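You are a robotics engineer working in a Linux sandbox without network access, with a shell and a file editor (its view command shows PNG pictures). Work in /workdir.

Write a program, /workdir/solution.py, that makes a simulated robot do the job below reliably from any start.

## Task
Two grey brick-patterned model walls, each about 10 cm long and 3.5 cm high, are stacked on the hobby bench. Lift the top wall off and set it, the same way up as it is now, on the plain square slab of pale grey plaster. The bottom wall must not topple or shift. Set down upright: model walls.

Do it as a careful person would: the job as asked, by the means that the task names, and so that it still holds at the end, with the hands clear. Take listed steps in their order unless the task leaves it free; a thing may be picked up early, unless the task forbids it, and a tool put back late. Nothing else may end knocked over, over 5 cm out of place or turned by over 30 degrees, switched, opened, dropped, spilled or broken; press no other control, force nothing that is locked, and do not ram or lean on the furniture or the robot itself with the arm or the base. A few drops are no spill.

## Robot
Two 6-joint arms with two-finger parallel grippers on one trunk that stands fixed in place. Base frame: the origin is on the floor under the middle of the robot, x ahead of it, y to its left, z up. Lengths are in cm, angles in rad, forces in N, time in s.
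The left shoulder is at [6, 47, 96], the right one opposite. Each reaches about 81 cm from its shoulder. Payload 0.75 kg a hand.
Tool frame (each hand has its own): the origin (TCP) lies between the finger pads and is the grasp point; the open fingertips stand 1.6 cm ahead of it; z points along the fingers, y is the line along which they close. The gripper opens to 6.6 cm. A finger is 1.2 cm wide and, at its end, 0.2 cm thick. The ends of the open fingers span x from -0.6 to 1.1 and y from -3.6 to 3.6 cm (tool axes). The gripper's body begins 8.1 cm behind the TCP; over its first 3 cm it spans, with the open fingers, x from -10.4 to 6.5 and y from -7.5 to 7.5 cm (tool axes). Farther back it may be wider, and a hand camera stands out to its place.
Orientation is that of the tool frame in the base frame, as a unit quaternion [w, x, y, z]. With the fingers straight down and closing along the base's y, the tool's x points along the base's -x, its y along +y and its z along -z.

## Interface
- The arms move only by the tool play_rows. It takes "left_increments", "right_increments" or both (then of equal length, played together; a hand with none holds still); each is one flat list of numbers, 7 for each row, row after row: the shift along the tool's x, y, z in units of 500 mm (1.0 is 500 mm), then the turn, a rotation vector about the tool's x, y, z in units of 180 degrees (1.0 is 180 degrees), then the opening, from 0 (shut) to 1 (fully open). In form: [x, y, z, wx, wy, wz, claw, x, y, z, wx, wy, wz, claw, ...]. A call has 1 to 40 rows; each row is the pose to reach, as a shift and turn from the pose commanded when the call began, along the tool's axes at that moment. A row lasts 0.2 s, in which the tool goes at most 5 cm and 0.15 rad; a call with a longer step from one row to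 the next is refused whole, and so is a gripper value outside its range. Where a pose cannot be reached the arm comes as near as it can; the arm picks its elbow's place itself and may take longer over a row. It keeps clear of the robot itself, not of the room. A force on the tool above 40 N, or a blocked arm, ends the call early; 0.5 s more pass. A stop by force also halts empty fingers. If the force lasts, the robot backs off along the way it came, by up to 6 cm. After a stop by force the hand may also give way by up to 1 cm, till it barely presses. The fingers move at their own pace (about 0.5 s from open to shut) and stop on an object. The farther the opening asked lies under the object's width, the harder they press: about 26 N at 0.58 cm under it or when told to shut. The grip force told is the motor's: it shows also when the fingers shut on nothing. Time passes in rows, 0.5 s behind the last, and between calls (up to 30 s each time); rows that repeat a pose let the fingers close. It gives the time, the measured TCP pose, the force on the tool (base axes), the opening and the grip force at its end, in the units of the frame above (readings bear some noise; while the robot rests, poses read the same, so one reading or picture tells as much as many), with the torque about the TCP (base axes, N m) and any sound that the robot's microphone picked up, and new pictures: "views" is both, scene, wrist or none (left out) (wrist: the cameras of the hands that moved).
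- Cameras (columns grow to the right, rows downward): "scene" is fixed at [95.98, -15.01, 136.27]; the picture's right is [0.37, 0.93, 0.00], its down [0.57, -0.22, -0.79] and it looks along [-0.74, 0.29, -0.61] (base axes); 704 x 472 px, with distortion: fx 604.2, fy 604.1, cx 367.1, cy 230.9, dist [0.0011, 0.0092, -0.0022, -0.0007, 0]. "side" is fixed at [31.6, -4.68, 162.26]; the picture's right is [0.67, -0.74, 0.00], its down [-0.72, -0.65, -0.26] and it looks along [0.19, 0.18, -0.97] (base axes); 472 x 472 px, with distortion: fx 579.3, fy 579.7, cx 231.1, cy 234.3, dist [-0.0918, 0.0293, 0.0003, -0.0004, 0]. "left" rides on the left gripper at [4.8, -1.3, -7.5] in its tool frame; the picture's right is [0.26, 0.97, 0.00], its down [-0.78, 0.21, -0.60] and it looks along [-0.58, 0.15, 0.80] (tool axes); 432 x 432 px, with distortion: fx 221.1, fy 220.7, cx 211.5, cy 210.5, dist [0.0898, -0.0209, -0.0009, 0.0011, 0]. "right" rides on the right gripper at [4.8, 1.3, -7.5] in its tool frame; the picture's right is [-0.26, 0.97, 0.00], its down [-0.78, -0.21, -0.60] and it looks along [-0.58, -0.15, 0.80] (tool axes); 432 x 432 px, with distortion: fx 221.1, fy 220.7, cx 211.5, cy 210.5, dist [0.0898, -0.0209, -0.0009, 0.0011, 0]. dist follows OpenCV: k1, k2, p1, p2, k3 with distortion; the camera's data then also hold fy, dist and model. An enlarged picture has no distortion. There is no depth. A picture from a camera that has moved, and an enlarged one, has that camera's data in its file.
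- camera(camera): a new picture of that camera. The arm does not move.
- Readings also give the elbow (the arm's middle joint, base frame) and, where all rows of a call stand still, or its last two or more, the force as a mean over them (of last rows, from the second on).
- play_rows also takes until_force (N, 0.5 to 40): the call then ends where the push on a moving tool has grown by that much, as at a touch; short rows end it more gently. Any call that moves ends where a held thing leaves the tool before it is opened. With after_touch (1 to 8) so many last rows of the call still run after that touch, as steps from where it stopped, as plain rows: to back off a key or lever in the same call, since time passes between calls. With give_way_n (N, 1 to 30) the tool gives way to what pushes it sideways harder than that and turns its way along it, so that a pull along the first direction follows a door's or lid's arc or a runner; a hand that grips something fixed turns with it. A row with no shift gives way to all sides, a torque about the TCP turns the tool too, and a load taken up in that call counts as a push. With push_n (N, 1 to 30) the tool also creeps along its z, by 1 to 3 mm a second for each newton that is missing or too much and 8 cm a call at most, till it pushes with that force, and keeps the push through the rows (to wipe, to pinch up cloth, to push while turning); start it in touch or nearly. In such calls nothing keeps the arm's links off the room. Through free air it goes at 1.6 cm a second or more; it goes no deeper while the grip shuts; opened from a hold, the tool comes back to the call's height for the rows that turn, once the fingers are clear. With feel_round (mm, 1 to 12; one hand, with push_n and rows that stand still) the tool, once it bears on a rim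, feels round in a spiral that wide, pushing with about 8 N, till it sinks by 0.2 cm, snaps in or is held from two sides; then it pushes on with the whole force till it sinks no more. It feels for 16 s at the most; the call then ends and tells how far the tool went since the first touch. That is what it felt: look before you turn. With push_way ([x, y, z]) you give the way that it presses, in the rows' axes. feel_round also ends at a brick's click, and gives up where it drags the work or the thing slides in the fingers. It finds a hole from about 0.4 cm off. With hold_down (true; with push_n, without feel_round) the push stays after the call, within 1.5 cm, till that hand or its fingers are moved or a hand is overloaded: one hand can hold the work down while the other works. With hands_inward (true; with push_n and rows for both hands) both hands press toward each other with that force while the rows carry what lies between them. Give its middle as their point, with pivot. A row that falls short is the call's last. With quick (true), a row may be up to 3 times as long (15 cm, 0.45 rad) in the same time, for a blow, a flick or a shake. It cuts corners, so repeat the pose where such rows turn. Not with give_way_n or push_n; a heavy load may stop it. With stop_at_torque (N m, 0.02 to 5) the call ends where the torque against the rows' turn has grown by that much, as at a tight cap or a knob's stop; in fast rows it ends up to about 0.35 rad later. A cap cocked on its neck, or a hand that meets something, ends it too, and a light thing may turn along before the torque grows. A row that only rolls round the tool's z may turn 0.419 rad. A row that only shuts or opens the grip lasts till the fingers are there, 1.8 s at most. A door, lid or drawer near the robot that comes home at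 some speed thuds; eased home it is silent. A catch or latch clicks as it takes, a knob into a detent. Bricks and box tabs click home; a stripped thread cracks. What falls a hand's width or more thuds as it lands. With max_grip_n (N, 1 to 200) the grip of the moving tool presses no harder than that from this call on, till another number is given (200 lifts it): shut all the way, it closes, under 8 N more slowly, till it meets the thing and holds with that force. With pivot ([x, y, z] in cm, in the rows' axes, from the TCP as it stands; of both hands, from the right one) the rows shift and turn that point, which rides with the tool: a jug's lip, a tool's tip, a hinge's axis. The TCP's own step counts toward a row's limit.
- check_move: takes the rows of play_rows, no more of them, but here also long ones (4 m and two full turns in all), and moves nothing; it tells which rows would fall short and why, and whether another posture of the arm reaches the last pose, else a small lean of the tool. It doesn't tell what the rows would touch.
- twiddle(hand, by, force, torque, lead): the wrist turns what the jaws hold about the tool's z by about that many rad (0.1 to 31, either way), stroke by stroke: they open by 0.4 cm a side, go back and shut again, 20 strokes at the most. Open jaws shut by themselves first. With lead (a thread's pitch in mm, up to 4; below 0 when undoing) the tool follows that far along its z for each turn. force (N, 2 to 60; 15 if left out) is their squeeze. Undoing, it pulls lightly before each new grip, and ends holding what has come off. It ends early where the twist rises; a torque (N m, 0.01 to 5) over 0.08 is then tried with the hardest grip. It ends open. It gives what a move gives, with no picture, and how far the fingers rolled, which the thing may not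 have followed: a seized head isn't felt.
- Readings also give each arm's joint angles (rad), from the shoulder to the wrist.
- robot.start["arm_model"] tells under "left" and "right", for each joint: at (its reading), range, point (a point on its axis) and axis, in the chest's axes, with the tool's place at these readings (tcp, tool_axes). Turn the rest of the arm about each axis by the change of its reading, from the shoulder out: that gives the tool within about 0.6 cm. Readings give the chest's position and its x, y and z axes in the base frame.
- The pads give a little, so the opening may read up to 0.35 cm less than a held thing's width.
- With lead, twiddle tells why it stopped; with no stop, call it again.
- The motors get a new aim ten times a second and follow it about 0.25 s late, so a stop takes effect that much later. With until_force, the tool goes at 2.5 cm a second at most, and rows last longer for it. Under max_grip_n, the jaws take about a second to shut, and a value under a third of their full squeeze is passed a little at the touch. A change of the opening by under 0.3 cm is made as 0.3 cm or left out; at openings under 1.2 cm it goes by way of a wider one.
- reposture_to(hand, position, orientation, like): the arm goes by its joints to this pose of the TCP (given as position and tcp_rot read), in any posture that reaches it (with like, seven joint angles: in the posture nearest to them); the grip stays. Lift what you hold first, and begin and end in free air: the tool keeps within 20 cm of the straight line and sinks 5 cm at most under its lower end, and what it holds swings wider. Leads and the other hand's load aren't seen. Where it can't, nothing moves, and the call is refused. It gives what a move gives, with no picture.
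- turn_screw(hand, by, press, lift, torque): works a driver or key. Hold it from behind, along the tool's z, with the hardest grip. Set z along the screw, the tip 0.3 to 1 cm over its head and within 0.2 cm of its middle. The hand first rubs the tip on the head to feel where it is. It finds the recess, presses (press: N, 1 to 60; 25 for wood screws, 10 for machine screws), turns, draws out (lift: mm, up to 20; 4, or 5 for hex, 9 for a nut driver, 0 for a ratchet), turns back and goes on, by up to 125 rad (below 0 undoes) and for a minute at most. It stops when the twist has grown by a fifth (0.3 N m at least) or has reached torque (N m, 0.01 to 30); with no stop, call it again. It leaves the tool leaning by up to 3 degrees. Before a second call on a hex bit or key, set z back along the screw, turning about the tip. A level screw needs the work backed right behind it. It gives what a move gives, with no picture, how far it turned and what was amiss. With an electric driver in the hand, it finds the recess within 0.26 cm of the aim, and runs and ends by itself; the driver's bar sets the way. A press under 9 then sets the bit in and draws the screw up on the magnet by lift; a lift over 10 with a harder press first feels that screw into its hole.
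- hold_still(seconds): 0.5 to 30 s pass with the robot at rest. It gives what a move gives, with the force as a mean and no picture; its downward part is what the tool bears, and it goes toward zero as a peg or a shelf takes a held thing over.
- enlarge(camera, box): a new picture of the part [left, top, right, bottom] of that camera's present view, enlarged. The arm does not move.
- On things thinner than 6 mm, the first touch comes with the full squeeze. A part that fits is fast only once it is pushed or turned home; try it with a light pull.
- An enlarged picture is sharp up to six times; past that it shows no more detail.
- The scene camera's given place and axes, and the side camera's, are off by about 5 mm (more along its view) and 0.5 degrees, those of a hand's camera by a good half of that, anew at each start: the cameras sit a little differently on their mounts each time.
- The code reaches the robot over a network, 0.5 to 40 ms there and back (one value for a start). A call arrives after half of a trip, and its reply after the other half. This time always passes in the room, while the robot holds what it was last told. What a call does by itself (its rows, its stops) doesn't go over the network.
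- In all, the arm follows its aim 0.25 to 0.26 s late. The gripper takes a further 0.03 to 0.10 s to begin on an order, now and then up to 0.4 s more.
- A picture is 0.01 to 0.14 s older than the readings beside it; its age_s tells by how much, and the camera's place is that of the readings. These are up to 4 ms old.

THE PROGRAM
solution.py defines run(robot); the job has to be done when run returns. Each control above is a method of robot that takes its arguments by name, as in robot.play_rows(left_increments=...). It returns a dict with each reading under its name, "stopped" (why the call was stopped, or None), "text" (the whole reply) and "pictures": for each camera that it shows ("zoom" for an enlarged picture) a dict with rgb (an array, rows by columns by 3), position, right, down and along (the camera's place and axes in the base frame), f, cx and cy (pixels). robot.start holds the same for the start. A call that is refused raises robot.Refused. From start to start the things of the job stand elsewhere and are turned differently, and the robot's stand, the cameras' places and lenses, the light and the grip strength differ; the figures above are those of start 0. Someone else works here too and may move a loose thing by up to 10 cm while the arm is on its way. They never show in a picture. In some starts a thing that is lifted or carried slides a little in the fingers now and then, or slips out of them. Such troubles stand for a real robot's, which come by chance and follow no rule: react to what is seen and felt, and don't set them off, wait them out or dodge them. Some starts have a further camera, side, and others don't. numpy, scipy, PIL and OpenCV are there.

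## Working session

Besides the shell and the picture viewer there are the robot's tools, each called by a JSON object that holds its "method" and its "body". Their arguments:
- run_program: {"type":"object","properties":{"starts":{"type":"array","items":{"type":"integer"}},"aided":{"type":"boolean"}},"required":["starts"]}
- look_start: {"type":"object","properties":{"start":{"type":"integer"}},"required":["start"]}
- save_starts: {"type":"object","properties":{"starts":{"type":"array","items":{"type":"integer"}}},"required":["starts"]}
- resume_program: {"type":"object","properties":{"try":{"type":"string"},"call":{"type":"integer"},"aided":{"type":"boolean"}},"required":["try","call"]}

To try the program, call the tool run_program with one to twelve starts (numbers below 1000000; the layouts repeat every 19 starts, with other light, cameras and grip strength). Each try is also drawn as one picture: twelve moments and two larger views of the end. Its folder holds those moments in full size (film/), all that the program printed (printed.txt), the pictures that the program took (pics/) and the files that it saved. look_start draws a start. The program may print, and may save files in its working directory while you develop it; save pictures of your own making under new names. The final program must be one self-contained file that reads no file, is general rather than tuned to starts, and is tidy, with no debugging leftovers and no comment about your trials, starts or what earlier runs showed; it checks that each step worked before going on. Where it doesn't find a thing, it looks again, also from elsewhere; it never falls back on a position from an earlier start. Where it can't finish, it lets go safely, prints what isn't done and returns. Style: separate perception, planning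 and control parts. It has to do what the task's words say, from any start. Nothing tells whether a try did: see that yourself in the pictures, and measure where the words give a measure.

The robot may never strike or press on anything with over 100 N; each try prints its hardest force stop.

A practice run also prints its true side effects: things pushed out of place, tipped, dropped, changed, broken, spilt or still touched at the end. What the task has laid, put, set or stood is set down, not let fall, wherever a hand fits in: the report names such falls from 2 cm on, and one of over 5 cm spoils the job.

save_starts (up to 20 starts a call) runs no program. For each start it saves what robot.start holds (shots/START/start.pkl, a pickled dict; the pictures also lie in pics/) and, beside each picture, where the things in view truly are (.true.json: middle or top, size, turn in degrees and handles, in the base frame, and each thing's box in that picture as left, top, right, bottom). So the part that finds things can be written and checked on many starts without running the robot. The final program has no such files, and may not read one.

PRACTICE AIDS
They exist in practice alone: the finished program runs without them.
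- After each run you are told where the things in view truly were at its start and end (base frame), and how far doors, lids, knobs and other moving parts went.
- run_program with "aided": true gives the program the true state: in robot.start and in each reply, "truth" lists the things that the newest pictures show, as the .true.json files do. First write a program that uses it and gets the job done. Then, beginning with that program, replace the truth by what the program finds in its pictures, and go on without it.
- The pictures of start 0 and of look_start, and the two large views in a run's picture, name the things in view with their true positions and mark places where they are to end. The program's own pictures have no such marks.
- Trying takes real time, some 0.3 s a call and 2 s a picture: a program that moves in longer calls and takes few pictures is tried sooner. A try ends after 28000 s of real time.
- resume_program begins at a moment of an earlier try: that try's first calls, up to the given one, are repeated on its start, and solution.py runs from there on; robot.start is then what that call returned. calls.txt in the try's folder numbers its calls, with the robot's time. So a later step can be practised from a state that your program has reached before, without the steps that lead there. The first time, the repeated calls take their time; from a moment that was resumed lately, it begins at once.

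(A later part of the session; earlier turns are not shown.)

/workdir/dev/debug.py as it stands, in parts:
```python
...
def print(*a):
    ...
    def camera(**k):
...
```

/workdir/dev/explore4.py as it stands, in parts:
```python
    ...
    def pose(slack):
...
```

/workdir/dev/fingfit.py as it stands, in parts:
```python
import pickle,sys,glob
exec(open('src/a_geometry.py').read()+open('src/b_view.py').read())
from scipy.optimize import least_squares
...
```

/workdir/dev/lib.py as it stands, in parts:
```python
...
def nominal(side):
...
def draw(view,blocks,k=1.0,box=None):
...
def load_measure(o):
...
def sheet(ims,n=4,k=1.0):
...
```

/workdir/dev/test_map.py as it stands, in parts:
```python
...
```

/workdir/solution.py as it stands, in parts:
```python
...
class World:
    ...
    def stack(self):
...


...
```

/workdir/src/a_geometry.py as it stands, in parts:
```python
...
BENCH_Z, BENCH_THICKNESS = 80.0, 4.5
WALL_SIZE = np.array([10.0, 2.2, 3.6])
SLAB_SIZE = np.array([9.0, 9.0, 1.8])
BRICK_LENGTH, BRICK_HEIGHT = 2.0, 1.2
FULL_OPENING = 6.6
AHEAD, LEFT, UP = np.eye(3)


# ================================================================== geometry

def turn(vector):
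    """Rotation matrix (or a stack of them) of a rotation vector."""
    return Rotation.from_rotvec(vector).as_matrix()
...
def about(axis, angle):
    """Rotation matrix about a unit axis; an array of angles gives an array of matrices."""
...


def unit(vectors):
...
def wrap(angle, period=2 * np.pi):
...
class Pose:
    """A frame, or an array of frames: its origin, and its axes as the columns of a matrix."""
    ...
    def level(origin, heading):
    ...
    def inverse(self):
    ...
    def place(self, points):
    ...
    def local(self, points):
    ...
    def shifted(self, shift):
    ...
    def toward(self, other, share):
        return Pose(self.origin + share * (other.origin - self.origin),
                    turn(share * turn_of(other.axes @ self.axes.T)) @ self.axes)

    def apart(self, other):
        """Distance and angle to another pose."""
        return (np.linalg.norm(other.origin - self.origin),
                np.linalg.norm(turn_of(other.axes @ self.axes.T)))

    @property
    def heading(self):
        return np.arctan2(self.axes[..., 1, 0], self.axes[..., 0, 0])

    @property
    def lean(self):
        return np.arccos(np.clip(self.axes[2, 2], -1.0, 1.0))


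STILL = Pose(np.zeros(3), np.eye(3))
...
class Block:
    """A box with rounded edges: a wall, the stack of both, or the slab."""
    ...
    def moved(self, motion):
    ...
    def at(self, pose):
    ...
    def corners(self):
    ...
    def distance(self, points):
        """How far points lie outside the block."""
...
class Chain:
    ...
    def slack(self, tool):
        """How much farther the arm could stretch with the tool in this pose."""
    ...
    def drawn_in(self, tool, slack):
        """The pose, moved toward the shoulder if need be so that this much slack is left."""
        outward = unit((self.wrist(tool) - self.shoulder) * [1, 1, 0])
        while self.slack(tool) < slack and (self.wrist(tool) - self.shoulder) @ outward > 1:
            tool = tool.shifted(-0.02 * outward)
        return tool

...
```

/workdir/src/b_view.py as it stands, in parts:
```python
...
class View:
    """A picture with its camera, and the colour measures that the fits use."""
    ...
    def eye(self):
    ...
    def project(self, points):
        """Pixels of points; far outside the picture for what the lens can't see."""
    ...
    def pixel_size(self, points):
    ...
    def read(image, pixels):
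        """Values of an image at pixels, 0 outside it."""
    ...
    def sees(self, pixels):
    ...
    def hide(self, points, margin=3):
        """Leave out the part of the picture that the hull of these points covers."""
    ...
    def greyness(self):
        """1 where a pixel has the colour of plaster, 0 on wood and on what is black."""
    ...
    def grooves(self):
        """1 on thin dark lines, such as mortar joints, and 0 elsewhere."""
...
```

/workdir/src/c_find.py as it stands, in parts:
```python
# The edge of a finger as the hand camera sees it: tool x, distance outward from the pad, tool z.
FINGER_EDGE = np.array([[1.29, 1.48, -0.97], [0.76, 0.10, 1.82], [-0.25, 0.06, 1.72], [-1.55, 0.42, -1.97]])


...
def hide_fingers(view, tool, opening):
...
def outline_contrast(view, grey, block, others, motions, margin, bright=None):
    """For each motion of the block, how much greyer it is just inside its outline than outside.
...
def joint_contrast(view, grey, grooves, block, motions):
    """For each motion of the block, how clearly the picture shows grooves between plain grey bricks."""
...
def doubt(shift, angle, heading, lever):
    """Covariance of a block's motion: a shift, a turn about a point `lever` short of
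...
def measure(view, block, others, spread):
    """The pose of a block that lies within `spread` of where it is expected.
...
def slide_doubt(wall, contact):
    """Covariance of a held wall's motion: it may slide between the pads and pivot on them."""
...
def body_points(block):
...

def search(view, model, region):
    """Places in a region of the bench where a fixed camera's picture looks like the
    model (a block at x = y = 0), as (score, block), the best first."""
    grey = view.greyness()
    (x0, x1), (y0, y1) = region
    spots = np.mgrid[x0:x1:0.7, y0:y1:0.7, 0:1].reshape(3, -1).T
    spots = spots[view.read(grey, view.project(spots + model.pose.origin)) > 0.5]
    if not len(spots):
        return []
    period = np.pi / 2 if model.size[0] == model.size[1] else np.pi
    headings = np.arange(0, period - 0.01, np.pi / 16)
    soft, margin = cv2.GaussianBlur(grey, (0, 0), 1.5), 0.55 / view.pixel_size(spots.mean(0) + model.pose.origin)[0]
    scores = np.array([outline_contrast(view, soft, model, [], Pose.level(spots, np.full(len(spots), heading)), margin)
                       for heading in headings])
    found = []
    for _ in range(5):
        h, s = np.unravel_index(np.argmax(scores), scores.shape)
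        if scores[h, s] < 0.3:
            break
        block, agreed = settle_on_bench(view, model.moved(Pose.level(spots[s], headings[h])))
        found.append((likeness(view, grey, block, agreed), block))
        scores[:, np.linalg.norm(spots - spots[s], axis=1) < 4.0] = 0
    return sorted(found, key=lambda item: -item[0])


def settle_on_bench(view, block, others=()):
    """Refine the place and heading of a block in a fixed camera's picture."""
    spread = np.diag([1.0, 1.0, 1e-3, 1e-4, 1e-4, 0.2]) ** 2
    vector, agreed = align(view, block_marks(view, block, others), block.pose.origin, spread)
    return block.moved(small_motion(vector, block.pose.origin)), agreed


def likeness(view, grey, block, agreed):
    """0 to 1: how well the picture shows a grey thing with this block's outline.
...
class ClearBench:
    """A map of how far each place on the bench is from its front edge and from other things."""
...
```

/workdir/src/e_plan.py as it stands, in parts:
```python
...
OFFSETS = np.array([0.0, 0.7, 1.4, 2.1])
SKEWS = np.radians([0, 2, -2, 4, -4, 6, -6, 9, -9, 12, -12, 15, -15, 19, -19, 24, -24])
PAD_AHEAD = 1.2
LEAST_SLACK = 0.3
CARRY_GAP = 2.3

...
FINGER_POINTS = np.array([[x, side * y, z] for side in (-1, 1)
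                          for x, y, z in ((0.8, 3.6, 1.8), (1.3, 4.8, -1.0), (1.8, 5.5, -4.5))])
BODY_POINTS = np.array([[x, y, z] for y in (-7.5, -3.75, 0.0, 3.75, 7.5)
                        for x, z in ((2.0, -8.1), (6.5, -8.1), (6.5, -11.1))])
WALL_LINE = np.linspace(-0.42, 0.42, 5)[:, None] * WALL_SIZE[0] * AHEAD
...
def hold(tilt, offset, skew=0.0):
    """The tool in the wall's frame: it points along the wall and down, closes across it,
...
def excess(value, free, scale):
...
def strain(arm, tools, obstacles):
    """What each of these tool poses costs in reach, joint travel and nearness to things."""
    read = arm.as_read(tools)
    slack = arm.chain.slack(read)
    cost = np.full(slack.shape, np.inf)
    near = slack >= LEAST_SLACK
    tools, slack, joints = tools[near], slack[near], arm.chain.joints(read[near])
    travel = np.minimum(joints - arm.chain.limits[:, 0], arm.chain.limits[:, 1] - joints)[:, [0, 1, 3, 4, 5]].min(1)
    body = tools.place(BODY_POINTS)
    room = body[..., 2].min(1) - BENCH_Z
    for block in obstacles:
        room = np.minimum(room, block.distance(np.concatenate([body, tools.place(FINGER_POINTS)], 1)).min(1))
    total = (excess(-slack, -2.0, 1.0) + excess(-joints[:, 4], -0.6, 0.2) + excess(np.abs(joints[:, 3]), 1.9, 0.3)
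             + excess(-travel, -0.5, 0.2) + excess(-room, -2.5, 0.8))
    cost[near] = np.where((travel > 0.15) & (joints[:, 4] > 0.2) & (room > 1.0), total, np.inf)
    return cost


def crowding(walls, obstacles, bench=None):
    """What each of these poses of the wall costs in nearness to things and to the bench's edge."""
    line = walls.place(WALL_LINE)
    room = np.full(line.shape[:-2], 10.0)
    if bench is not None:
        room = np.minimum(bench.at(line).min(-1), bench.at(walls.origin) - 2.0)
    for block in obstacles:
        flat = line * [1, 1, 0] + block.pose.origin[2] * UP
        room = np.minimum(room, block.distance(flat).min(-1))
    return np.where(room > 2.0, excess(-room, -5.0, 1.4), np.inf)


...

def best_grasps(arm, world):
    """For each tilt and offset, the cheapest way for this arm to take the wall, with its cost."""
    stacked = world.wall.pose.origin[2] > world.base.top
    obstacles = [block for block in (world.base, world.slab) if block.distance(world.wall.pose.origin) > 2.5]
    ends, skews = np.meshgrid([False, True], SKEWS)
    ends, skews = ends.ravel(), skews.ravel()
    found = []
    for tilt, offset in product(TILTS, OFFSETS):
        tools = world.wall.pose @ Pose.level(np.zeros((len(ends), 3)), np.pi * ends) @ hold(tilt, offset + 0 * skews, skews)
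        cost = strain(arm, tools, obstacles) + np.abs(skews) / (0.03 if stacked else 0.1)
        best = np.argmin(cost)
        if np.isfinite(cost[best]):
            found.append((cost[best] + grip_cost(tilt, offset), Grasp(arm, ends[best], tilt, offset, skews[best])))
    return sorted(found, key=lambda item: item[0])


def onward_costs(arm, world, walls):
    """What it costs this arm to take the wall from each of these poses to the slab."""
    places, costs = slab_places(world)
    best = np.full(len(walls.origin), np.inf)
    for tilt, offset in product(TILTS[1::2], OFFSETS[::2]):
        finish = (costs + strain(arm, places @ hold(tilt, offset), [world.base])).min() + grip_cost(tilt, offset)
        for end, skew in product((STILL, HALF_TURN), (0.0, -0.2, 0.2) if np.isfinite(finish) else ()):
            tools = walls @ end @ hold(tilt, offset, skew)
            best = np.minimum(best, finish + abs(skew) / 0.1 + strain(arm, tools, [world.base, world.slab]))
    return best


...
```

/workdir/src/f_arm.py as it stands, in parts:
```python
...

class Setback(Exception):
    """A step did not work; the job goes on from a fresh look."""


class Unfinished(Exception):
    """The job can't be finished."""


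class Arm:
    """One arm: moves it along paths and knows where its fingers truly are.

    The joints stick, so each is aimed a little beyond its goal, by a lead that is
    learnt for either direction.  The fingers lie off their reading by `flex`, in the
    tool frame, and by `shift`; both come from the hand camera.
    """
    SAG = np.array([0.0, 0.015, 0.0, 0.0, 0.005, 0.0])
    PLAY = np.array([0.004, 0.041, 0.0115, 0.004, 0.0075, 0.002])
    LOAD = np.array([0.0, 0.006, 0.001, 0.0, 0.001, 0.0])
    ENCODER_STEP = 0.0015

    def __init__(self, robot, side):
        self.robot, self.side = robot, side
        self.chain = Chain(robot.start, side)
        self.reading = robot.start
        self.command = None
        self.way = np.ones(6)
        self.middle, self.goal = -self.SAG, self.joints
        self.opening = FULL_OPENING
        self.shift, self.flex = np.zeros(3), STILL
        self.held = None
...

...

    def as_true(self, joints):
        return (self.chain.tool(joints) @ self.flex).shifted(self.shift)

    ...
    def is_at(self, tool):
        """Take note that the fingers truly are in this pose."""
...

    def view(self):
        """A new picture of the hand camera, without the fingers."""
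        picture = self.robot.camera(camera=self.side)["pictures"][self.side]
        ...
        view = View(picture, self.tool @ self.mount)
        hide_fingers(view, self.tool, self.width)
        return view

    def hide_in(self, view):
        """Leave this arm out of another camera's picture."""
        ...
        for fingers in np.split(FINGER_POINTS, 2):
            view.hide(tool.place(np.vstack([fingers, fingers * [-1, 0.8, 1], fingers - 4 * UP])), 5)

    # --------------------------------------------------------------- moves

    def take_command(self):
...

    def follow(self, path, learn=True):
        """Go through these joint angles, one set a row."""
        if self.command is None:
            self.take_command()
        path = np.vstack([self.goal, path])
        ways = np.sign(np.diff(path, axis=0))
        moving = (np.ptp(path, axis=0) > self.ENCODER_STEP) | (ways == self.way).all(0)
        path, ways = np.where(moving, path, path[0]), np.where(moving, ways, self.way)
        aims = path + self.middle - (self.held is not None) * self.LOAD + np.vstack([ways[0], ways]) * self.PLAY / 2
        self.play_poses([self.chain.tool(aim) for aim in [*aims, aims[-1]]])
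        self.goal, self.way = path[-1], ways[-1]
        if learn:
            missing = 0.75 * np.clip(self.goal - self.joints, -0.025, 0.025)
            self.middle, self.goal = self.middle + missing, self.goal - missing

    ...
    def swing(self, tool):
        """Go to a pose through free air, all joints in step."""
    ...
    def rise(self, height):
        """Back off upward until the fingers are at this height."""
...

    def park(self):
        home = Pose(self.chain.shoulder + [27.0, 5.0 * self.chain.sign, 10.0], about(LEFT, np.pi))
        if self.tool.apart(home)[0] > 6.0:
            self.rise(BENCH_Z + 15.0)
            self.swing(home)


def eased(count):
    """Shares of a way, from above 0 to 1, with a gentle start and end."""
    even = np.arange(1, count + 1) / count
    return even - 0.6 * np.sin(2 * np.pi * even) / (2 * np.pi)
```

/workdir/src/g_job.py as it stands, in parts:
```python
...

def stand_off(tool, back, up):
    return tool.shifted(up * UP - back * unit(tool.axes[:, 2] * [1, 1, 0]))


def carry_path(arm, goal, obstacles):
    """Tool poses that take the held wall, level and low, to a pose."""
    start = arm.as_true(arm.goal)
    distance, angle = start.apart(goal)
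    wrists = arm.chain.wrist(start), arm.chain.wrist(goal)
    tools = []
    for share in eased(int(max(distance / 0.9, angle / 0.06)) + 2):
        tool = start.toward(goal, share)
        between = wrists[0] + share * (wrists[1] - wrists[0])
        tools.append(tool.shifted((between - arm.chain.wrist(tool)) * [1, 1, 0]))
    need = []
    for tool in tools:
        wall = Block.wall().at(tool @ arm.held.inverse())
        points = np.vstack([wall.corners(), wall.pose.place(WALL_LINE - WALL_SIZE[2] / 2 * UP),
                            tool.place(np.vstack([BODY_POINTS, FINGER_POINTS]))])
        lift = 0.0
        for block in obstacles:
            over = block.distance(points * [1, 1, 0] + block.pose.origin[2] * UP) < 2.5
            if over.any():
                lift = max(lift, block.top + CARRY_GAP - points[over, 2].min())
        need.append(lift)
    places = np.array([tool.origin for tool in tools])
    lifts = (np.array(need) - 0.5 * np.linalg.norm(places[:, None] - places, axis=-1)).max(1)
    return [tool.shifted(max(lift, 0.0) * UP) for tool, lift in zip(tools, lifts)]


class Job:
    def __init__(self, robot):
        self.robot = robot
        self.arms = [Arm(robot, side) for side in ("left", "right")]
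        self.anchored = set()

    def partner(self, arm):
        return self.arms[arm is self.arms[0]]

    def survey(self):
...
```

View /workdir/v.png

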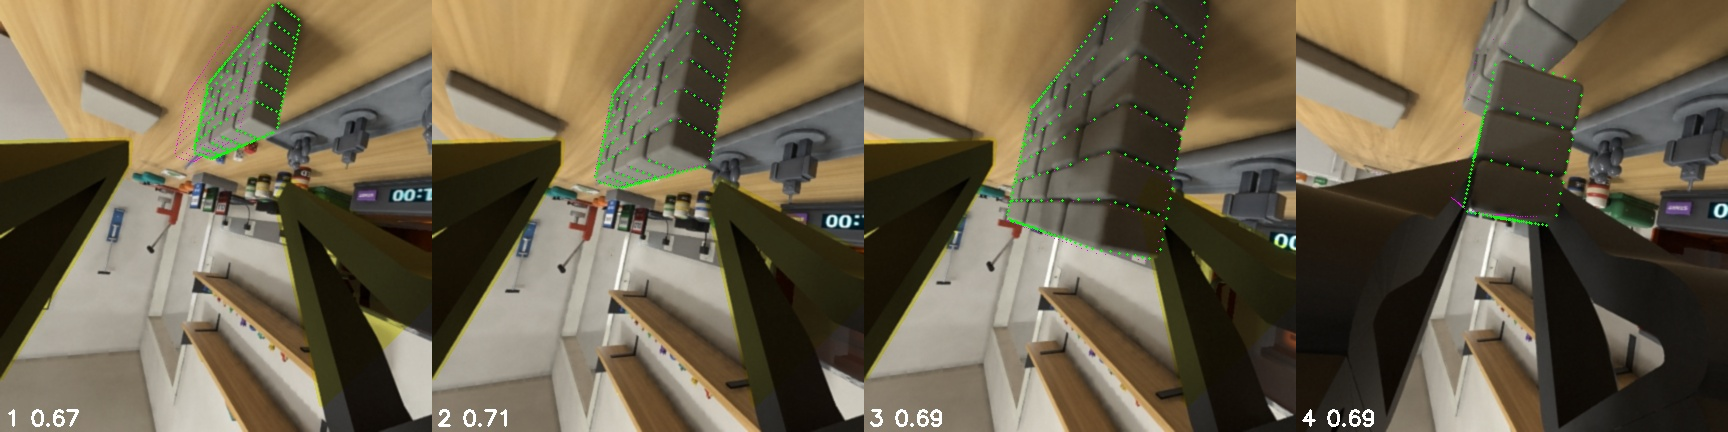

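```bash
cd /workdir && cat > dev/t5.py <<'E'
exec(open('/workdir/dev/lib.py').read())
rng=np.random.default_rng(1)
def parts(v,b,oth,ag):
    grey=v.greyness();px=v.project(body_points(b));seen=v.sees(px)
    if seen.sum()<5: return [ag,0,0,0,0]
    return [ag,seen.mean(),v.read(grey,px[seen]).mean(),outline_contrast(v,grey,b,oth,STILL[None],2.5,v.bright)[0],float(np.ravel(joint_contrast(v,grey,v.grooves(),b,STILL[None]))[0])]
out={}
for f in sorted(glob.glob('runs/00[89]*/log.pkl')):
    seenk=set()
    for o in pickle.load(open(f,'rb')):
        if o['kind']!='measure' or o['agreed']<.5: continue
        v,b,oth,sp=load_measure(o)
        k='slab' if not b.bricks else 'stack' if b.size[2]>5 else 'wall'
        if k=='wall' and (v.open.all() or b.pose.origin[2]>83): continue
        if k in seenk: continue
        seenk.add(k)
        good=b.moved(Pose(*o['motion']))
        out.setdefault((k,True),[]).append(parts(v,good,oth,o['agreed']))
        for j in range(4):
            a=rng.uniform(0,6.3);d=rng.uniform(2.5,8)
            bb=good.at(Pose(good.pose.origin+[d*np.cos(a),d*np.sin(a),0],about(UP,rng.normal()*.15)@good.pose.axes))
            m,ag=measure(v,bb,oth,sp);r=bb.moved(m)
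            ok=np.linalg.norm(r.pose.origin-good.pose.origin)<.8
            out.setdefault((k,bool(ok)),[]).append(parts(v,r,oth,ag))
            out.setdefault((k,'d',bool(ok)),[]).append([d])
pickle.dump(out,open('/tmp/t5.pkl','wb'))
for k in sorted(out,key=str):
    a=np.array(out[k]);print(k,len(a));print(np.percentile(a,[0,10,50,90,100],axis=0).T)
E
time python3 dev/t5.py
```

```text
('slab', 'd', False) 38
[[3.35 3.91 6.62 7.62 7.93]]
('slab', 'd', True) 26
[[2.63 2.84 4.04 6.05 7.31]]
('slab', False) 38
[[0.23 0.33 0.73 0.97 1.  ]
 [0.18 0.31 0.52 0.81 0.94]
 [0.31 0.55 0.93 1.   1.  ]
 [0.26 0.35 0.47 0.66 0.71]
 [0.   0.   0.   0.   0.  ]]
('slab', True) 42
[[0.78 0.9  0.96 0.99 1.  ]
 [0.34 0.43 0.52 0.81 0.9 ]
 [0.62 1.   1.   1.   1.  ]
 [0.37 0.5  0.72 0.81 0.91]
 [0.   0.   0.   0.   0.  ]]
('stack', 'd', False) 21
[[3.58 4.82 6.64 7.73 7.82]]
('stack', 'd', True) 51
[[2.69 3.15 4.62 6.53 7.7 ]]
('stack', False) 21
[[ 0.04  0.14  0.34  0.69  0.78]
 [ 0.33  0.85  1.    1.    1.  ]
 [ 0.    0.08  0.54  0.86  0.91]
 [ 0.08  0.14  0.37  0.76  0.92]
 [-0.02 -0.01  0.04  0.27  0.37]]
('stack', True) 69
[[0.65 0.68 0.92 0.99 1.  ]
 [1.   1.   1.   1.   1.  ]
 [0.45 0.75 0.96 1.   1.  ]
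 [0.57 0.85 1.   1.21 1.25]
 [0.15 0.23 0.4  0.68 0.72]]
('wall', 'd', False) 5
[[5.98 6.16 6.67 7.3  7.71]]
('wall', 'd', True) 15
[[2.59 3.02 4.07 5.84 6.97]]
('wall', False) 5
[[ 0.28  0.28  0.42  0.64  0.76]
 [ 0.35  0.61  1.    1.    1.  ]
 [ 0.6   0.64  0.88  1.    1.  ]
 [ 0.37  0.41  0.53  0.92  1.07]
 [-0.06  0.01  0.2   0.34  0.42]]
('wall', True) 20
[[0.84 0.85 0.95 1.   1.  ]
 [1.   1.   1.   1.   1.  ]
 [0.94 0.94 1.   1.   1.  ]
 [1.04 1.06 1.14 1.16 1.18]
 [0.42 0.45 0.66 0.92 0.93]]
real	0m52.507s
user	0m48.249s
sys	0m4.427s
```

```bash
cd /workdir && cp -r src /tmp/src_v1 && python3 - <<'E'
s=open('src/c_find.py').read()

# --- proposals / search / locate
i=s.index('def search(view, model, region):'); j=s.index('def settle_on_bench')
s=s[:i]+'''def proposals(view, block, middle, extent):
    """Up to four places, within `extent` (x, y) of a point, where the picture looks most like the block."""
    grey = view.greyness()
    model = block.at(Pose(block.pose.origin * UP, block.pose.axes))
    spots = np.mgrid[-extent[0]:extent[0]:0.7, -extent[1]:extent[1]:0.7, 0:1].reshape(3, -1).T + middle * FLAT
    spots = spots[view.read(grey, view.project(spots + model.pose.origin)) > 0.5]
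    if not len(spots):
        return []
    period = np.pi / 2 if block.size[0] == block.size[1] else np.pi
    turns = np.arange(-period / 2, period / 2 - 0.01, np.pi / 16)
    soft, margin = cv2.GaussianBlur(grey, (0, 0), 1.5), 0.55 / view.pixel_size(spots.mean(0) + model.pose.origin)[0]
    scores = np.array([outline_contrast(view, soft, model, [], Pose.level(spots, np.full(len(spots), angle)), margin)
                       for angle in turns])
    found = []
    while len(found) < 4 and scores.max() > 0.3:
        angle, spot = np.unravel_index(np.argmax(scores), scores.shape)
        found.append(model.moved(Pose.level(spots[spot], turns[angle])))
        scores[:, np.linalg.norm(spots - spots[spot], axis=1) < 4.0] = 0
    return found


def search(view, block, middle=WORK_MIDDLE, extent=WORK_EXTENT):
    """The best likeness of a level block in a picture taken from afar, as (score, block)."""
    grey, best = view.greyness(), (0.0, None)
    for guess in proposals(view, block, middle, extent):
        found, agreed = settle_on_bench(view, guess)
        best = max(best, (likeness(view, grey, found, agreed), found), key=lambda item: item[0])
    return best


def evidence(view, block, others, agreed):
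    """0 to about 1: how well a near picture bears out a fitted block."""
    grey, pixels = view.greyness(), view.project(body_points(block))
    seen = view.sees(pixels)
    if seen.mean() < 0.2:
        return 0.0
    rim = outline_contrast(view, grey, block, others, STILL[None], 2.5, view.bright)[0]
    return (2 * agreed + rim + view.read(grey, pixels[seen]).mean()) / 4


@dataclass(frozen=True)
class Fit:
    """Where a hand camera sees a block, from which guess, and how sure that is."""
    guess: Block
    seen: Pose
    own_turn: float
    score: float


def fit(view, guess, others, tool, shift, angle, heading):
    """Measure a block, allowing for a shift and a turn of the hand and for a turn of the block."""
    motion, agreed = measure(view, guess, others, doubt(shift, angle, heading, guess.pose.origin - tool.origin))
    seen = guess.moved(motion)
    own_turn = wrap(seen.pose.heading - guess.pose.heading) * heading ** 2 / (heading ** 2 + angle ** 2)
    return Fit(guess, seen.pose, own_turn, evidence(view, seen, others, agreed))


def locate(view, block, others, tool):
    """The best fit of a block: where it is expected, unless it is clearly somewhere else nearby."""
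    best = fit(view, block, others, tool, 1.2, 0.05, 0.03)
    least = best.score + 0.05
    for guess in proposals(view, block, block.pose.origin, (MOVE_RANGE, MOVE_RANGE)) if best.score < 0.95 else []:
        if all(other.distance(guess.pose.origin) > 0.5 for other in others):
            rival = fit(view, guess, others, tool, 1.0, 0.04, 0.15)
            if rival.score > least:
                best, least = rival, rival.score
    return best


'''+s[j:]
s=s.replace('''# The edge of a finger as''','''

# The edge of a finger as''').lstrip('\n')
s='\n\n'+s
open('src/c_find.py','w').write(s)
s=open('src/a_geometry.py').read()
s=s.replace('''AHEAD, LEFT, UP = np.eye(3)
''','''WORK_MIDDLE, WORK_EXTENT = np.array([60.0, 0.0, BENCH_Z]), (17.0, 45.0)
MOVE_RANGE = 13.0
AHEAD, LEFT, UP = np.eye(3)
FLAT = AHEAD + LEFT
''')
open('src/a_geometry.py','w').write(s)
s=open('src/b_view.py').read()
open('src/b_view.py','w').write('\n\n'+s.lstrip('\n'))
E
sed -i 's/\* \[1, 1, 0\]/* FLAT/g' src/*.py
cat > dev/t5.py <<'E'
exec(open('/workdir/dev/lib.py').read())
rng=np.random.default_rng(1)
out={};bad=[]
for f in sorted(glob.glob('runs/00[89]*/log.pkl')):
    seenk=set()
    for o in pickle.load(open(f,'rb')):
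        if o['kind']!='measure' or o['agreed']<.5: continue
        v,b,oth,sp=load_measure(o)
        k='slab' if not b.bricks else 'stack' if b.size[2]>5 else 'wall'
        if k=='wall' and (v.open.all() or b.pose.origin[2]>83): continue
        good=b.moved(Pose(*o['motion']))
        out.setdefault((k,'true'),[]).append(evidence(v,good,oth,o['agreed']))
        if k in seenk: continue
        seenk.add(k)
        tool=v.camera@nominal('left').inverse()
        for j in range(3):
            a=rng.uniform(0,6.3);d=rng.uniform(2.5,10)
            bb=b.at(Pose(good.pose.origin*FLAT+b.pose.origin*UP+[d*np.cos(a),d*np.sin(a),0],about(UP,rng.normal()*.2)@b.pose.axes))
            r=locate(v,bb,oth,tool);e=np.linalg.norm(r.seen.origin-good.pose.origin)
            out.setdefault((k,str(e<.8)),[]).append(r.score)
            if e>.8: print(f[5:-8],o['n'],k,'d %.1f e'%d,r.seen.origin-good.pose.origin,'%.2f vs %.2f'%(r.score,out[k,'true'][-1]));bad.append(draw(v,[good,bb.at(r.seen)]))
for k in sorted(out,key=str):
    a=np.array(out[k]);print(k,len(a),np.percentile(a,[0,10,50,90,100]))
if bad: sheet(bad[:12],4,.9)
E
time python3 dev/t5.py
```

```text
008_start6 8 slab d 6.9 e [-0.88  0.59  0.47] 0.87 vs 0.87
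008_start6 8 slab d 7.5 e [-0.68  0.62  0.57] 0.85 vs 0.87
009_start17 6 slab d 8.7 e [-1.29  1.33  0.61] 0.83 vs 0.74
009_start17 6 slab d 9.7 e [-0.99  1.02  0.48] 0.81 vs 0.74
009_start17 6 slab d 3.5 e [-1.94  2.27  1.15] 0.78 vs 0.74
009_start8 1 stack d 4.5 e [-0.16 -3.73 -1.4 ] 0.53 vs 0.75
('slab', 'False') 5 [0.78 0.79 0.83 0.86 0.87]
('slab', 'True') 43 [0.79 0.88 0.92 0.93 0.97]
('slab', 'true') 40 [0.   0.81 0.91 0.95 0.97]
('stack', 'False') 1 [0.53 0.53 0.53 0.53 0.53]
('stack', 'True') 53 [0.74 0.83 0.93 0.97 1.06]
('stack', 'true') 59 [0.7  0.79 0.88 0.97 1.06]
('wall', 'True') 15 [0.93 0.96 0.99 1.04 1.04]
('wall', 'true') 21 [0.85 0.93 0.98 1.05 1.06]
real	3m8.543s
user	2m54.045s
sys	0m14.629s
```

View /workdir/v.png

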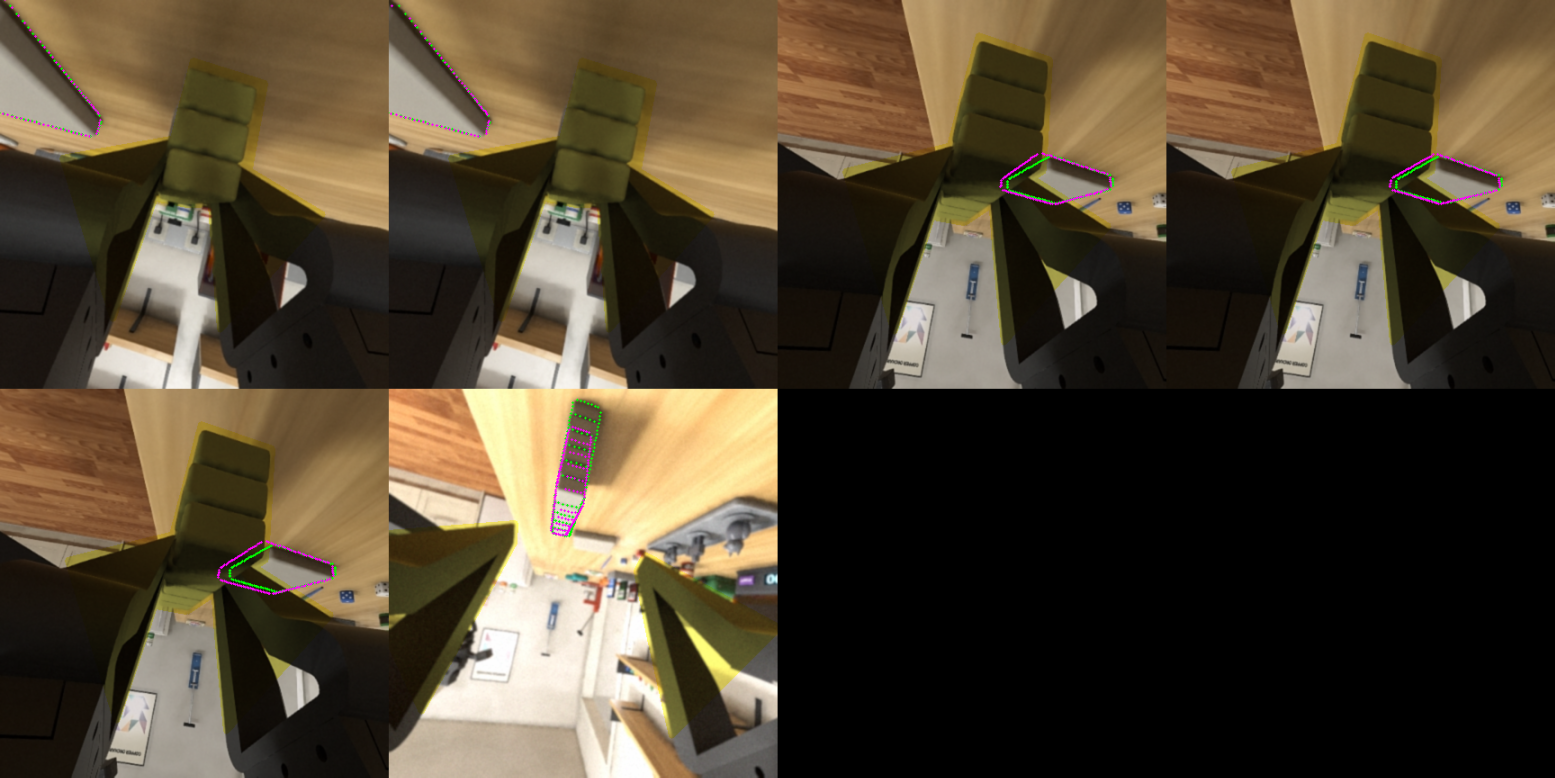

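```bash
cd /workdir && cat > src/d_world.py <<'E'


@dataclass
class World:
    """Where the things are believed to be: the top wall, the bottom wall, the slab and the clear bench."""
    wall: Block
    base: Block
    slab: Block
    bench: ClearBench
    stacked: bool = True

    @staticmethod
    def split(stack):
        """The top and the bottom wall of a stack."""
        x, y, heading = *stack.pose.origin[:2], stack.pose.heading
        return Block.wall(x, y, heading, BENCH_Z + WALL_SIZE[2]), Block.wall(x, y, heading)

    @property
    def target(self):
        """What a camera is to look for to find the wall: while it is on the stack, the whole stack."""
        if not self.stacked:
            return self.wall
        return Block.wall(*self.base.pose.origin[:2], self.base.pose.heading, storeys=2)

    @target.setter
    def target(self, block):
        self.wall, self.base = self.split(block) if self.stacked else (block, self.base)

    @property
    def wall_on_slab(self):
        x, y, z = self.slab.pose.local(self.wall.pose.origin)
        return max(abs(x), abs(y)) < 2.5 and abs(z - (SLAB_SIZE[2] + WALL_SIZE[2]) / 2) < 0.5


class Observer:
    """Takes the pictures and keeps the world, and each arm's knowledge of its own hand, up to date."""
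    FOUND_AFAR, FOUND_NEAR = 0.6, 0.65
    CAMERA_ERROR = 4.0

    def __init__(self, robot, arms):
        self.robot, self.arms = robot, arms
        self.fixed = [name for name in ("scene", "side") if name in robot.start["pictures"]]
        self.world = None
        self.anchored = set()
        self.last_seen = {}

    def fixed_view(self, name):
        view = View(self.robot.camera(camera=name)["pictures"][name])
        for arm in self.arms:
            arm.hide_in(view)
        return view

    def survey(self, views):
        """Find the stack and the slab, going through the views until both are clear."""
        models = {"stack": Block.wall(storeys=2), "slab": Block.slab()}
        best = dict.fromkeys(models, (0.0, None, None))
        for view in views:
            for name, model in models.items():
                best[name] = max(best[name], (*search(view, model), view), key=lambda item: item[0])
            if min(score for score, _, _ in best.values()) > self.FOUND_AFAR:
                break
        for name, (score, _, _) in best.items():
            if score < 0.8 * self.FOUND_AFAR:
                raise Unfinished(f"the {name} is nowhere to be seen")
        (_, stack, view), (_, slab, _) = best.values()
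        self.last_seen = {"stack": stack, "slab": slab}
        self.world = World(*World.split(stack), slab, ClearBench(view, [stack, slab]))
        return self.world

    def notice_moves(self):
        """Look with the scene camera whether someone has moved the stack or the slab.  Returns their names."""
        view, world, moved = self.fixed_view("scene"), self.world, []
        for name in ("stack", "slab")[not world.stacked:]:
            before = self.last_seen[name]
            score, block = search(view, before, before.pose.origin, (MOVE_RANGE, MOVE_RANGE))
            if score > self.FOUND_AFAR and block.pose.apart(before.pose)[0] > 1.5:
                self.last_seen[name] = block
                setattr(world, "target" if name == "stack" else name, block)
                moved.append(name)
        return moved

    def sight(self, arm, view, block, others, close=False):
        """Find a block in a hand camera's view, or None.  Since it stands at a known height and
        lean, the picture also tells how the hand truly lies."""
        found = fit(view, block, others, arm.tool, 0.25, 0.015, 0.005) if close else None
        if not close or found.score < self.FOUND_NEAR:
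            found = locate(view, block, others, arm.tool)
        if found.score < self.FOUND_NEAR:
            return None
        pose = Pose(found.seen.origin, about(UP, found.own_turn) @ found.guess.pose.axes)
        tool = pose @ found.seen.inverse() @ arm.tool
        back = (arm.tool.origin - tool.origin) * FLAT + (block.pose.origin - pose.origin) * UP
        arm.is_at(tool.shifted(back))
        return block.at(pose.shifted(back + self.anchor(arm, block.pose.origin - pose.origin - back)))

    def anchor(self, arm, drift):
        """At an arm's first sighting, a small drift is the cameras' disagreement and not a move of the thing."""
        if arm in self.anchored or np.linalg.norm(drift) > self.CAMERA_ERROR:
            drift = np.zeros(3)
        for other in set(self.arms) - self.anchored:
            other.shift = other.shift + drift
        self.anchored.add(arm)
        return drift

    def sight_wall(self, arm, close=False):
        """Measure the standing wall with the hand camera.  Returns how far it is from where it was expected."""
        world, before = self.world, self.world.wall
        block = self.sight(arm, arm.view(), world.target, [world.slab, world.base][:2 - world.stacked], close)
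        if block is None:
            raise Lost("the wall is not where it was")
        world.target = block
        return world.wall.pose.apart(before.pose)[0]

    def sight_slab(self, arm, close=False):
        """Measure the slab with the hand camera.  Returns whether it is seen."""
        world = self.world
        slab = self.sight(arm, arm.view(), world.slab, [world.base] + [world.wall] * (arm.held is None), close)
        world.slab = slab or world.slab
        return slab is not None

    def sight_hold(self, arm):
        """Make sure that the wall is in the fingers, and measure how it has slid in them."""
        if not arm.feels_wall():
            raise Lost("the wall is not in the fingers")
        view, wall, others = arm.view(whole=True), arm.load, [self.world.base, self.world.slab]
        motion, agreed = measure(view, wall, others, slide_doubt(wall, arm.tool.place(PAD_AHEAD * UP)))
        if agreed > 0.5:
            arm.held = (motion @ wall.pose).inverse() @ arm.tool

    def base_stands(self, views):
        """Whether any of the views shows the bottom wall standing in its place."""
        base = self.world.base
        extent = (self.CAMERA_ERROR, self.CAMERA_ERROR)
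        return any(search(view, base, base.pose.origin, extent)[0] > self.FOUND_AFAR for view in views)
E
python3 - <<'E'
s=open('/workdir/src/a_geometry.py').read()
s=s.replace('''

# ================================================================== geometry
''','''

class Setback(Exception):
    """A step did not work; the job goes on from a fresh look."""


class Lost(Setback):
    """The wall has to be looked for."""


class Unfinished(Exception):
    """The job can't be finished."""


# ================================================================== geometry
''')
s=s.replace("FULL_OPENING = 6.6\n","FULL_OPENING, PAD_AHEAD = 6.6, 1.2\n")
open('/workdir/src/a_geometry.py','w').write(s)

s=open('/workdir/src/f_arm.py').read()
s=s.replace('''class Setback(Exception):
    """A step did not work; the job goes on from a fresh look."""


class Unfinished(Exception):
    """The job can't be finished."""


''','')
s=s.replace('''    def as_true(self, joints):''','''    @property
    def load(self):
        """The held wall, where it is now."""
        return Block.wall().at(self.tool @ self.held.inverse())

    def feels_wall(self):
        return self.opening == 0.0 and abs(self.width - WALL_SIZE[1]) < 0.6

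    def as_true(self, joints):''')
s=s.replace('''    def view(self):
        """A new picture of the hand camera, without the fingers."""''','''    def view(self, whole=False):
        """A new picture of the hand camera: whole, or without the fingers and what they hold."""''')
s=s.replace('''        hide_fingers(view, self.tool, self.width)
        return view
''','''        if not whole:
            hide_fingers(view, self.tool, self.width)
            if self.held is not None:
                view.hide(self.load.corners())
        return view
''')
s=s.replace('''            view.hide(tool.place(np.vstack([fingers, fingers * [-1, 0.8, 1], fingers - 4 * UP])), 5)
''','''            view.hide(tool.place(np.vstack([fingers, fingers * [-1, 0.8, 1], fingers - 4 * UP])), 5)
        if self.held is not None:
            view.hide(self.load.corners(), 5)
''')
s=s.replace('''                self.command = None
                raise Setback(f"the {self.side} arm stopped: {self.reading['stopped']}")
''','''                self.command, self.goal = None, self.joints
                raise Setback(self.reading["stopped"])
''')
s=s.replace('''    def follow(self, path, learn=True):
        """Go through these joint angles, one set a row."""
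        if self.command is None:''','''    def follow(self, path, learn=True):
        """Go through these joint angles, one set a row.  In a stretched arm the joints' own
        friction can read as a great force; such a stop is passed by going on from there."""
        for stops_left in range(self.STALLS, -1, -1):
            try:
                return self.drive(path, learn)
            except Setback:
                stretched = self.chain.slack(self.chain.tool(self.joints)) < self.STRETCHED
                if not (stops_left and stretched and (self.held is None or self.feels_wall())):
                    raise
                path = path[np.argmin(np.linalg.norm(np.subtract(path, self.joints), axis=1)):]

    def drive(self, path, learn):
        if self.command is None:''')
s=s.replace('''    ENCODER_STEP = 0.0015
''','''    ENCODER_STEP = 0.0015
    STRETCHED, STALLS = 2.5, 6
''')
s=s.replace('''    def park(self):
        home = Pose(self.chain.shoulder + [27.0, 5.0 * self.chain.sign, 10.0], about(LEFT, np.pi))
        if self.tool.apart(home)[0] > 6.0:
            self.rise(BENCH_Z + 15.0)
            self.swing(home)
''','''    def travel(self, tool):
        """Go to a pose that is well above the bench, by way of free air."""
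        if self.tool.apart(tool)[0] > 4.0:
            self.rise(min(BENCH_Z + 15.0, tool.origin[2]))
        self.swing(tool)

    def park(self):
        home = Pose(self.chain.shoulder + [27.0, 5.0 * self.chain.sign, 10.0], about(LEFT, np.pi))
        if self.tool.apart(home)[0] > 6.0:
            self.travel(home)

    def overlook(self):
        """Hold the hand camera high over this arm's half of the work area."""
        self.travel(Pose(WORK_MIDDLE + [-16.0, -14.0 * self.chain.sign, 28.0], about(LEFT, np.pi - 0.45)))
''')
open('/workdir/src/f_arm.py','w').write(s)

s=open('/workdir/src/e_plan.py').read()
s=s.replace("PAD_AHEAD = 1.2\nLEAST_SLACK = 0.3\n","LEAST_SLACK = 0.6\n")
s=s.replace("SKEWS = np.radians([0, 2, -2, 4, -4, 6, -6, 9, -9, 12, -12, 15, -15, 19, -19, 24, -24])","SKEWS = np.radians([0] + [side * angle for angle in (2, 4, 6, 9, 12, 15, 19, 24, 30) for side in (1, -1)])")
s=s.replace("excess(-slack, -2.0, 1.0)","excess(-slack, -3.0, 0.8)")
s=s.replace("bench.at(walls.origin) - 2.0)","bench.at(walls.origin) - 1.0)")
s=s.replace("(0.0, -0.2, 0.2) if","(0.0, -0.2, 0.2, -0.4, 0.4) if")
s=s.replace("        cost = strain(arm, tools, obstacles) + np.abs(skews) / (0.03 if stacked else 0.1)\n","        cost = strain(arm, tools, obstacles) + skew_cost(skews, stacked)\n")
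s=s.replace("finish + abs(skew) / 0.1 + strain","finish + skew_cost(skew, False) + strain")
s=s.replace('''def best_grasps(arm, world):''','''def skew_cost(skew, stacked):
    """Fingers that close askew turn the wall, which on the stack drags at the bottom wall."""
    return np.abs(skew) / 0.03 + excess(np.abs(skew), 0.17, 0.06) if stacked else np.abs(skew) / 0.1


def best_grasps(arm, world):''')
s=s.rstrip('\n')+'''


def stand_off(tool, back, up):
    """The tool's pose, drawn back level and raised."""
    return tool.shifted(up * UP - back * unit(tool.axes[:, 2] * FLAT))


def eased(count):
    """Shares of a way, from above 0 to 1, with a gentle start and end."""
    even = np.arange(1, count + 1) / count
    return even - 0.6 * np.sin(2 * np.pi * even) / (2 * np.pi)


def carry_path(chain, start, goal, held, obstacles):
    """Tool poses that take the held wall to a goal, level and low, with the wrist on a straight line."""
    distance, angle = start.apart(goal)
    tools, needs = [], []
    for share in eased(int(max(distance / 0.9, angle / 0.06)) + 2):
        tool = start.toward(goal, share)
        wrist = (1 - share) * chain.wrist(start) + share * chain.wrist(goal)
        tools.append(tool.shifted((wrist - chain.wrist(tool)) * FLAT))
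        needs.append(lift_needed(tools[-1], held, obstacles))
    places = np.array([tool.origin for tool in tools])
    lifts = (np.array(needs) - 0.5 * np.linalg.norm(places[:, None] - places, axis=-1)).max(1)
    return [tool.shifted(lift * UP) for tool, lift in zip(tools, lifts)]


def lift_needed(tool, held, obstacles):
    """How much higher the hand and the wall must be to pass over the obstacles."""
    wall = Block.wall().at(tool @ held.inverse())
    points = np.vstack([wall.corners(), wall.pose.place(WALL_LINE - WALL_SIZE[2] / 2 * UP),
                        tool.place(np.vstack([BODY_POINTS, FINGER_POINTS]))])
    lift = 0.0
    for block in obstacles:
        over = block.distance(points * FLAT + block.pose.origin[2] * UP) < 2.5
        lift = max(lift, block.top + CARRY_GAP - points[over, 2].min(initial=np.inf))
    return lift
'''
open('/workdir/src/e_plan.py','w').write(s)
s=open('/workdir/src/f_arm.py').read()
s=s[:s.index('\n\ndef eased')]
open('/workdir/src/f_arm.py','w').write(s)
E
python3 dev/test_plan.py
```

```text
Traceback (most recent call last):
  File "/workdir/dev/test_plan.py", line 6, in <module>
    B=[search(v,m,((44,76),(-45,45)))[0] for m in(Block.wall(storeys=2),Block.slab())]
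       ~~~~~~^^^^^^^^^^^^^^^^^^^^^^^^
  File "<string>", line 563, in search
  File "<string>", line 543, in proposals
ValueError: operands could not be broadcast together with shapes (2,2) (3,) 
```

```bash
cd /workdir && sed -i 's/search(v,m,((44,76),(-45,45)))\[0\]/search(v,m)/' dev/test_plan.py dev/test_map.py && python3 dev/test_plan.py
```

```text
0 wall 54.7,15.0 slab [54.9  0.8] | left tilt 39 off 0.0 skew 0 slack 8.1 -> [54.9  0.8 83.6] hd -56 slack 6.1 c 0.9 0.0s
1 wall 51.9,5.0 slab [62.9 -4.4] | right tilt 51 off 0.7 skew 0 slack 2.9 -> [62.9 -4.4 83.6] hd 60 slack 4.9 c 1.8 0.2s
2 wall 61.7,15.0 slab [53.5  0.2] | left tilt 48 off 0.0 skew 0 slack 2.5 -> [53.5  0.2 83.6] hd -72 slack 7.4 c 0.6 0.0s
3 wall 58.0,11.2 slab [56.6 -2.8] | left tilt 42 off 0.0 skew 0 slack 4.0 -> [56.6 -2.8 83.6] hd -48 slack 3.6 c 2.1 0.2s
4 wall 58.0,7.0 slab [ 65.1 -11.2] | left tilt 45 off 0.7 skew 0 slack 3.0 -> [52.  -7.2 81.8] hd -70 slack 3.9 c 18.0 | right tilt 39 off 0.0 skew 0 slack 3.1 -> [ 65.1 -11.2  83.6] hd 32 slack 4.7 c 1.9 0.7s
5 wall 67.2,15.0 slab [58.6 -2.8] | left tilt 57 off 2.1 skew 15 slack 2.6 -> [58.6 -2.8 83.6] hd -68 slack 5.6 c 1.8 0.0s
6 wall 53.9,15.0 slab [ 55.9 -15.6] | left tilt 36 off 0.0 skew 0 slack 8.4 -> [53.   1.2 81.8] hd -90 slack 2.9 c 16.1 | right tilt 42 off 0.0 skew -2 slack 2.9 -> [ 55.9 -15.6  83.6] hd 68 slack 12.3 c 0.4 0.6s
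7 wall 58.0,5.0 slab [63.1 -8.8] | right tilt 57 off 1.4 skew -15 slack 2.6 -> [63.1 -8.8 83.6] hd 60 slack 8.4 c 0.9 0.2s
8 wall 58.0,16.1 slab [65.9 -8. ] | left tilt 45 off 0.0 skew 0 slack 6.0 -> [53.  -4.8 81.8] hd -80 slack 2.8 c 17.5 | right tilt 42 off 0.0 skew 0 slack 3.6 -> [65.9 -8.  83.6] hd 40 slack 3.0 c 2.6 0.8s
9 wall 63.0,14.8 slab [ 60.6 -15.4] | left tilt 51 off 0.7 skew 4 slack 2.7 -> [57.  -3.6 81.8] hd -70 slack 3.8 c 24.2 | right tilt 42 off 0.0 skew -30 slack 3.8 -> [ 60.6 -15.4  83.6] hd 64 slack 8.6 c 0.3 0.4s
10 wall 58.0,12.7 slab [ 58.1 -12.4] | left tilt 36 off 0.0 skew 0 slack 3.8 -> [52.   0.  81.8] hd -90 slack 3.0 c 15.6 | right tilt 42 off 0.0 skew 0 slack 4.1 -> [ 58.1 -12.4  83.6] hd 64 slack 9.7 c 0.4 0.6s
11 wall 58.0,23.7 slab [59.8  1.5] | left tilt 42 off 0.0 skew 0 slack 7.5 -> [59.8  1.5 83.6] hd -52 slack 3.8 c 1.9 0.2s
12 wall 58.0,3.4 slab [ 64.2 -19.3] | right tilt 60 off 0.7 skew -12 slack 2.9 -> [ 64.2 -19.3  83.6] hd 56 slack 11.5 c 0.4 0.2s
13 wall 58.0,5.0 slab [ 60.7 -20.2] | right tilt 57 off 1.4 skew -15 slack 2.6 -> [ 60.7 -20.2  83.6] hd 68 slack 12.2 c 0.1 0.3s
14 wall 53.9,10.0 slab [ 58.6 -10.6] | left tilt 57 off 2.1 skew 0 slack 9.7 -> [ 57.4 -10.   83.6] hd -36 slack 3.1 c 9.3 0.3s
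15 wall 58.0,12.8 slab [55.4  0. ] | left tilt 39 off 0.0 skew 0 slack 4.3 -> [55.4  0.  83.6] hd -56 slack 5.2 c 1.1 0.0s
16 wall 63.1,10.0 slab [ 64.7 -19.4] | left tilt 51 off 0.7 skew 9 slack 2.4 -> [53.  -6.  81.8] hd -80 slack 3.6 c 14.6 | right tilt 39 off 0.0 skew 0 slack 3.9 -> [ 64.7 -19.4  83.6] hd 52 slack 7.1 c 0.8 0.8s
17 wall 58.0,14.9 slab [ 64.3 -12.9] | left tilt 45 off 0.0 skew 0 slack 5.7 -> [53.  -4.8 81.8] hd -80 slack 2.8 c 15.3 | right tilt 39 off 0.0 skew 0 slack 3.3 -> [ 64.3 -12.9  83.6] hd 44 slack 5.7 c 1.2 0.8s
18 wall 53.7,10.0 slab [ 60.4 -13.8] | left tilt 36 off 0.0 skew 0 slack 6.5 -> [52.  -2.4 81.8] hd -80 slack 3.0 c 16.2 | right tilt 42 off 0.0 skew 0 slack 3.2 -> [ 60.4 -13.8  83.6] hd 60 slack 8.7 c 0.5 0.6s
```

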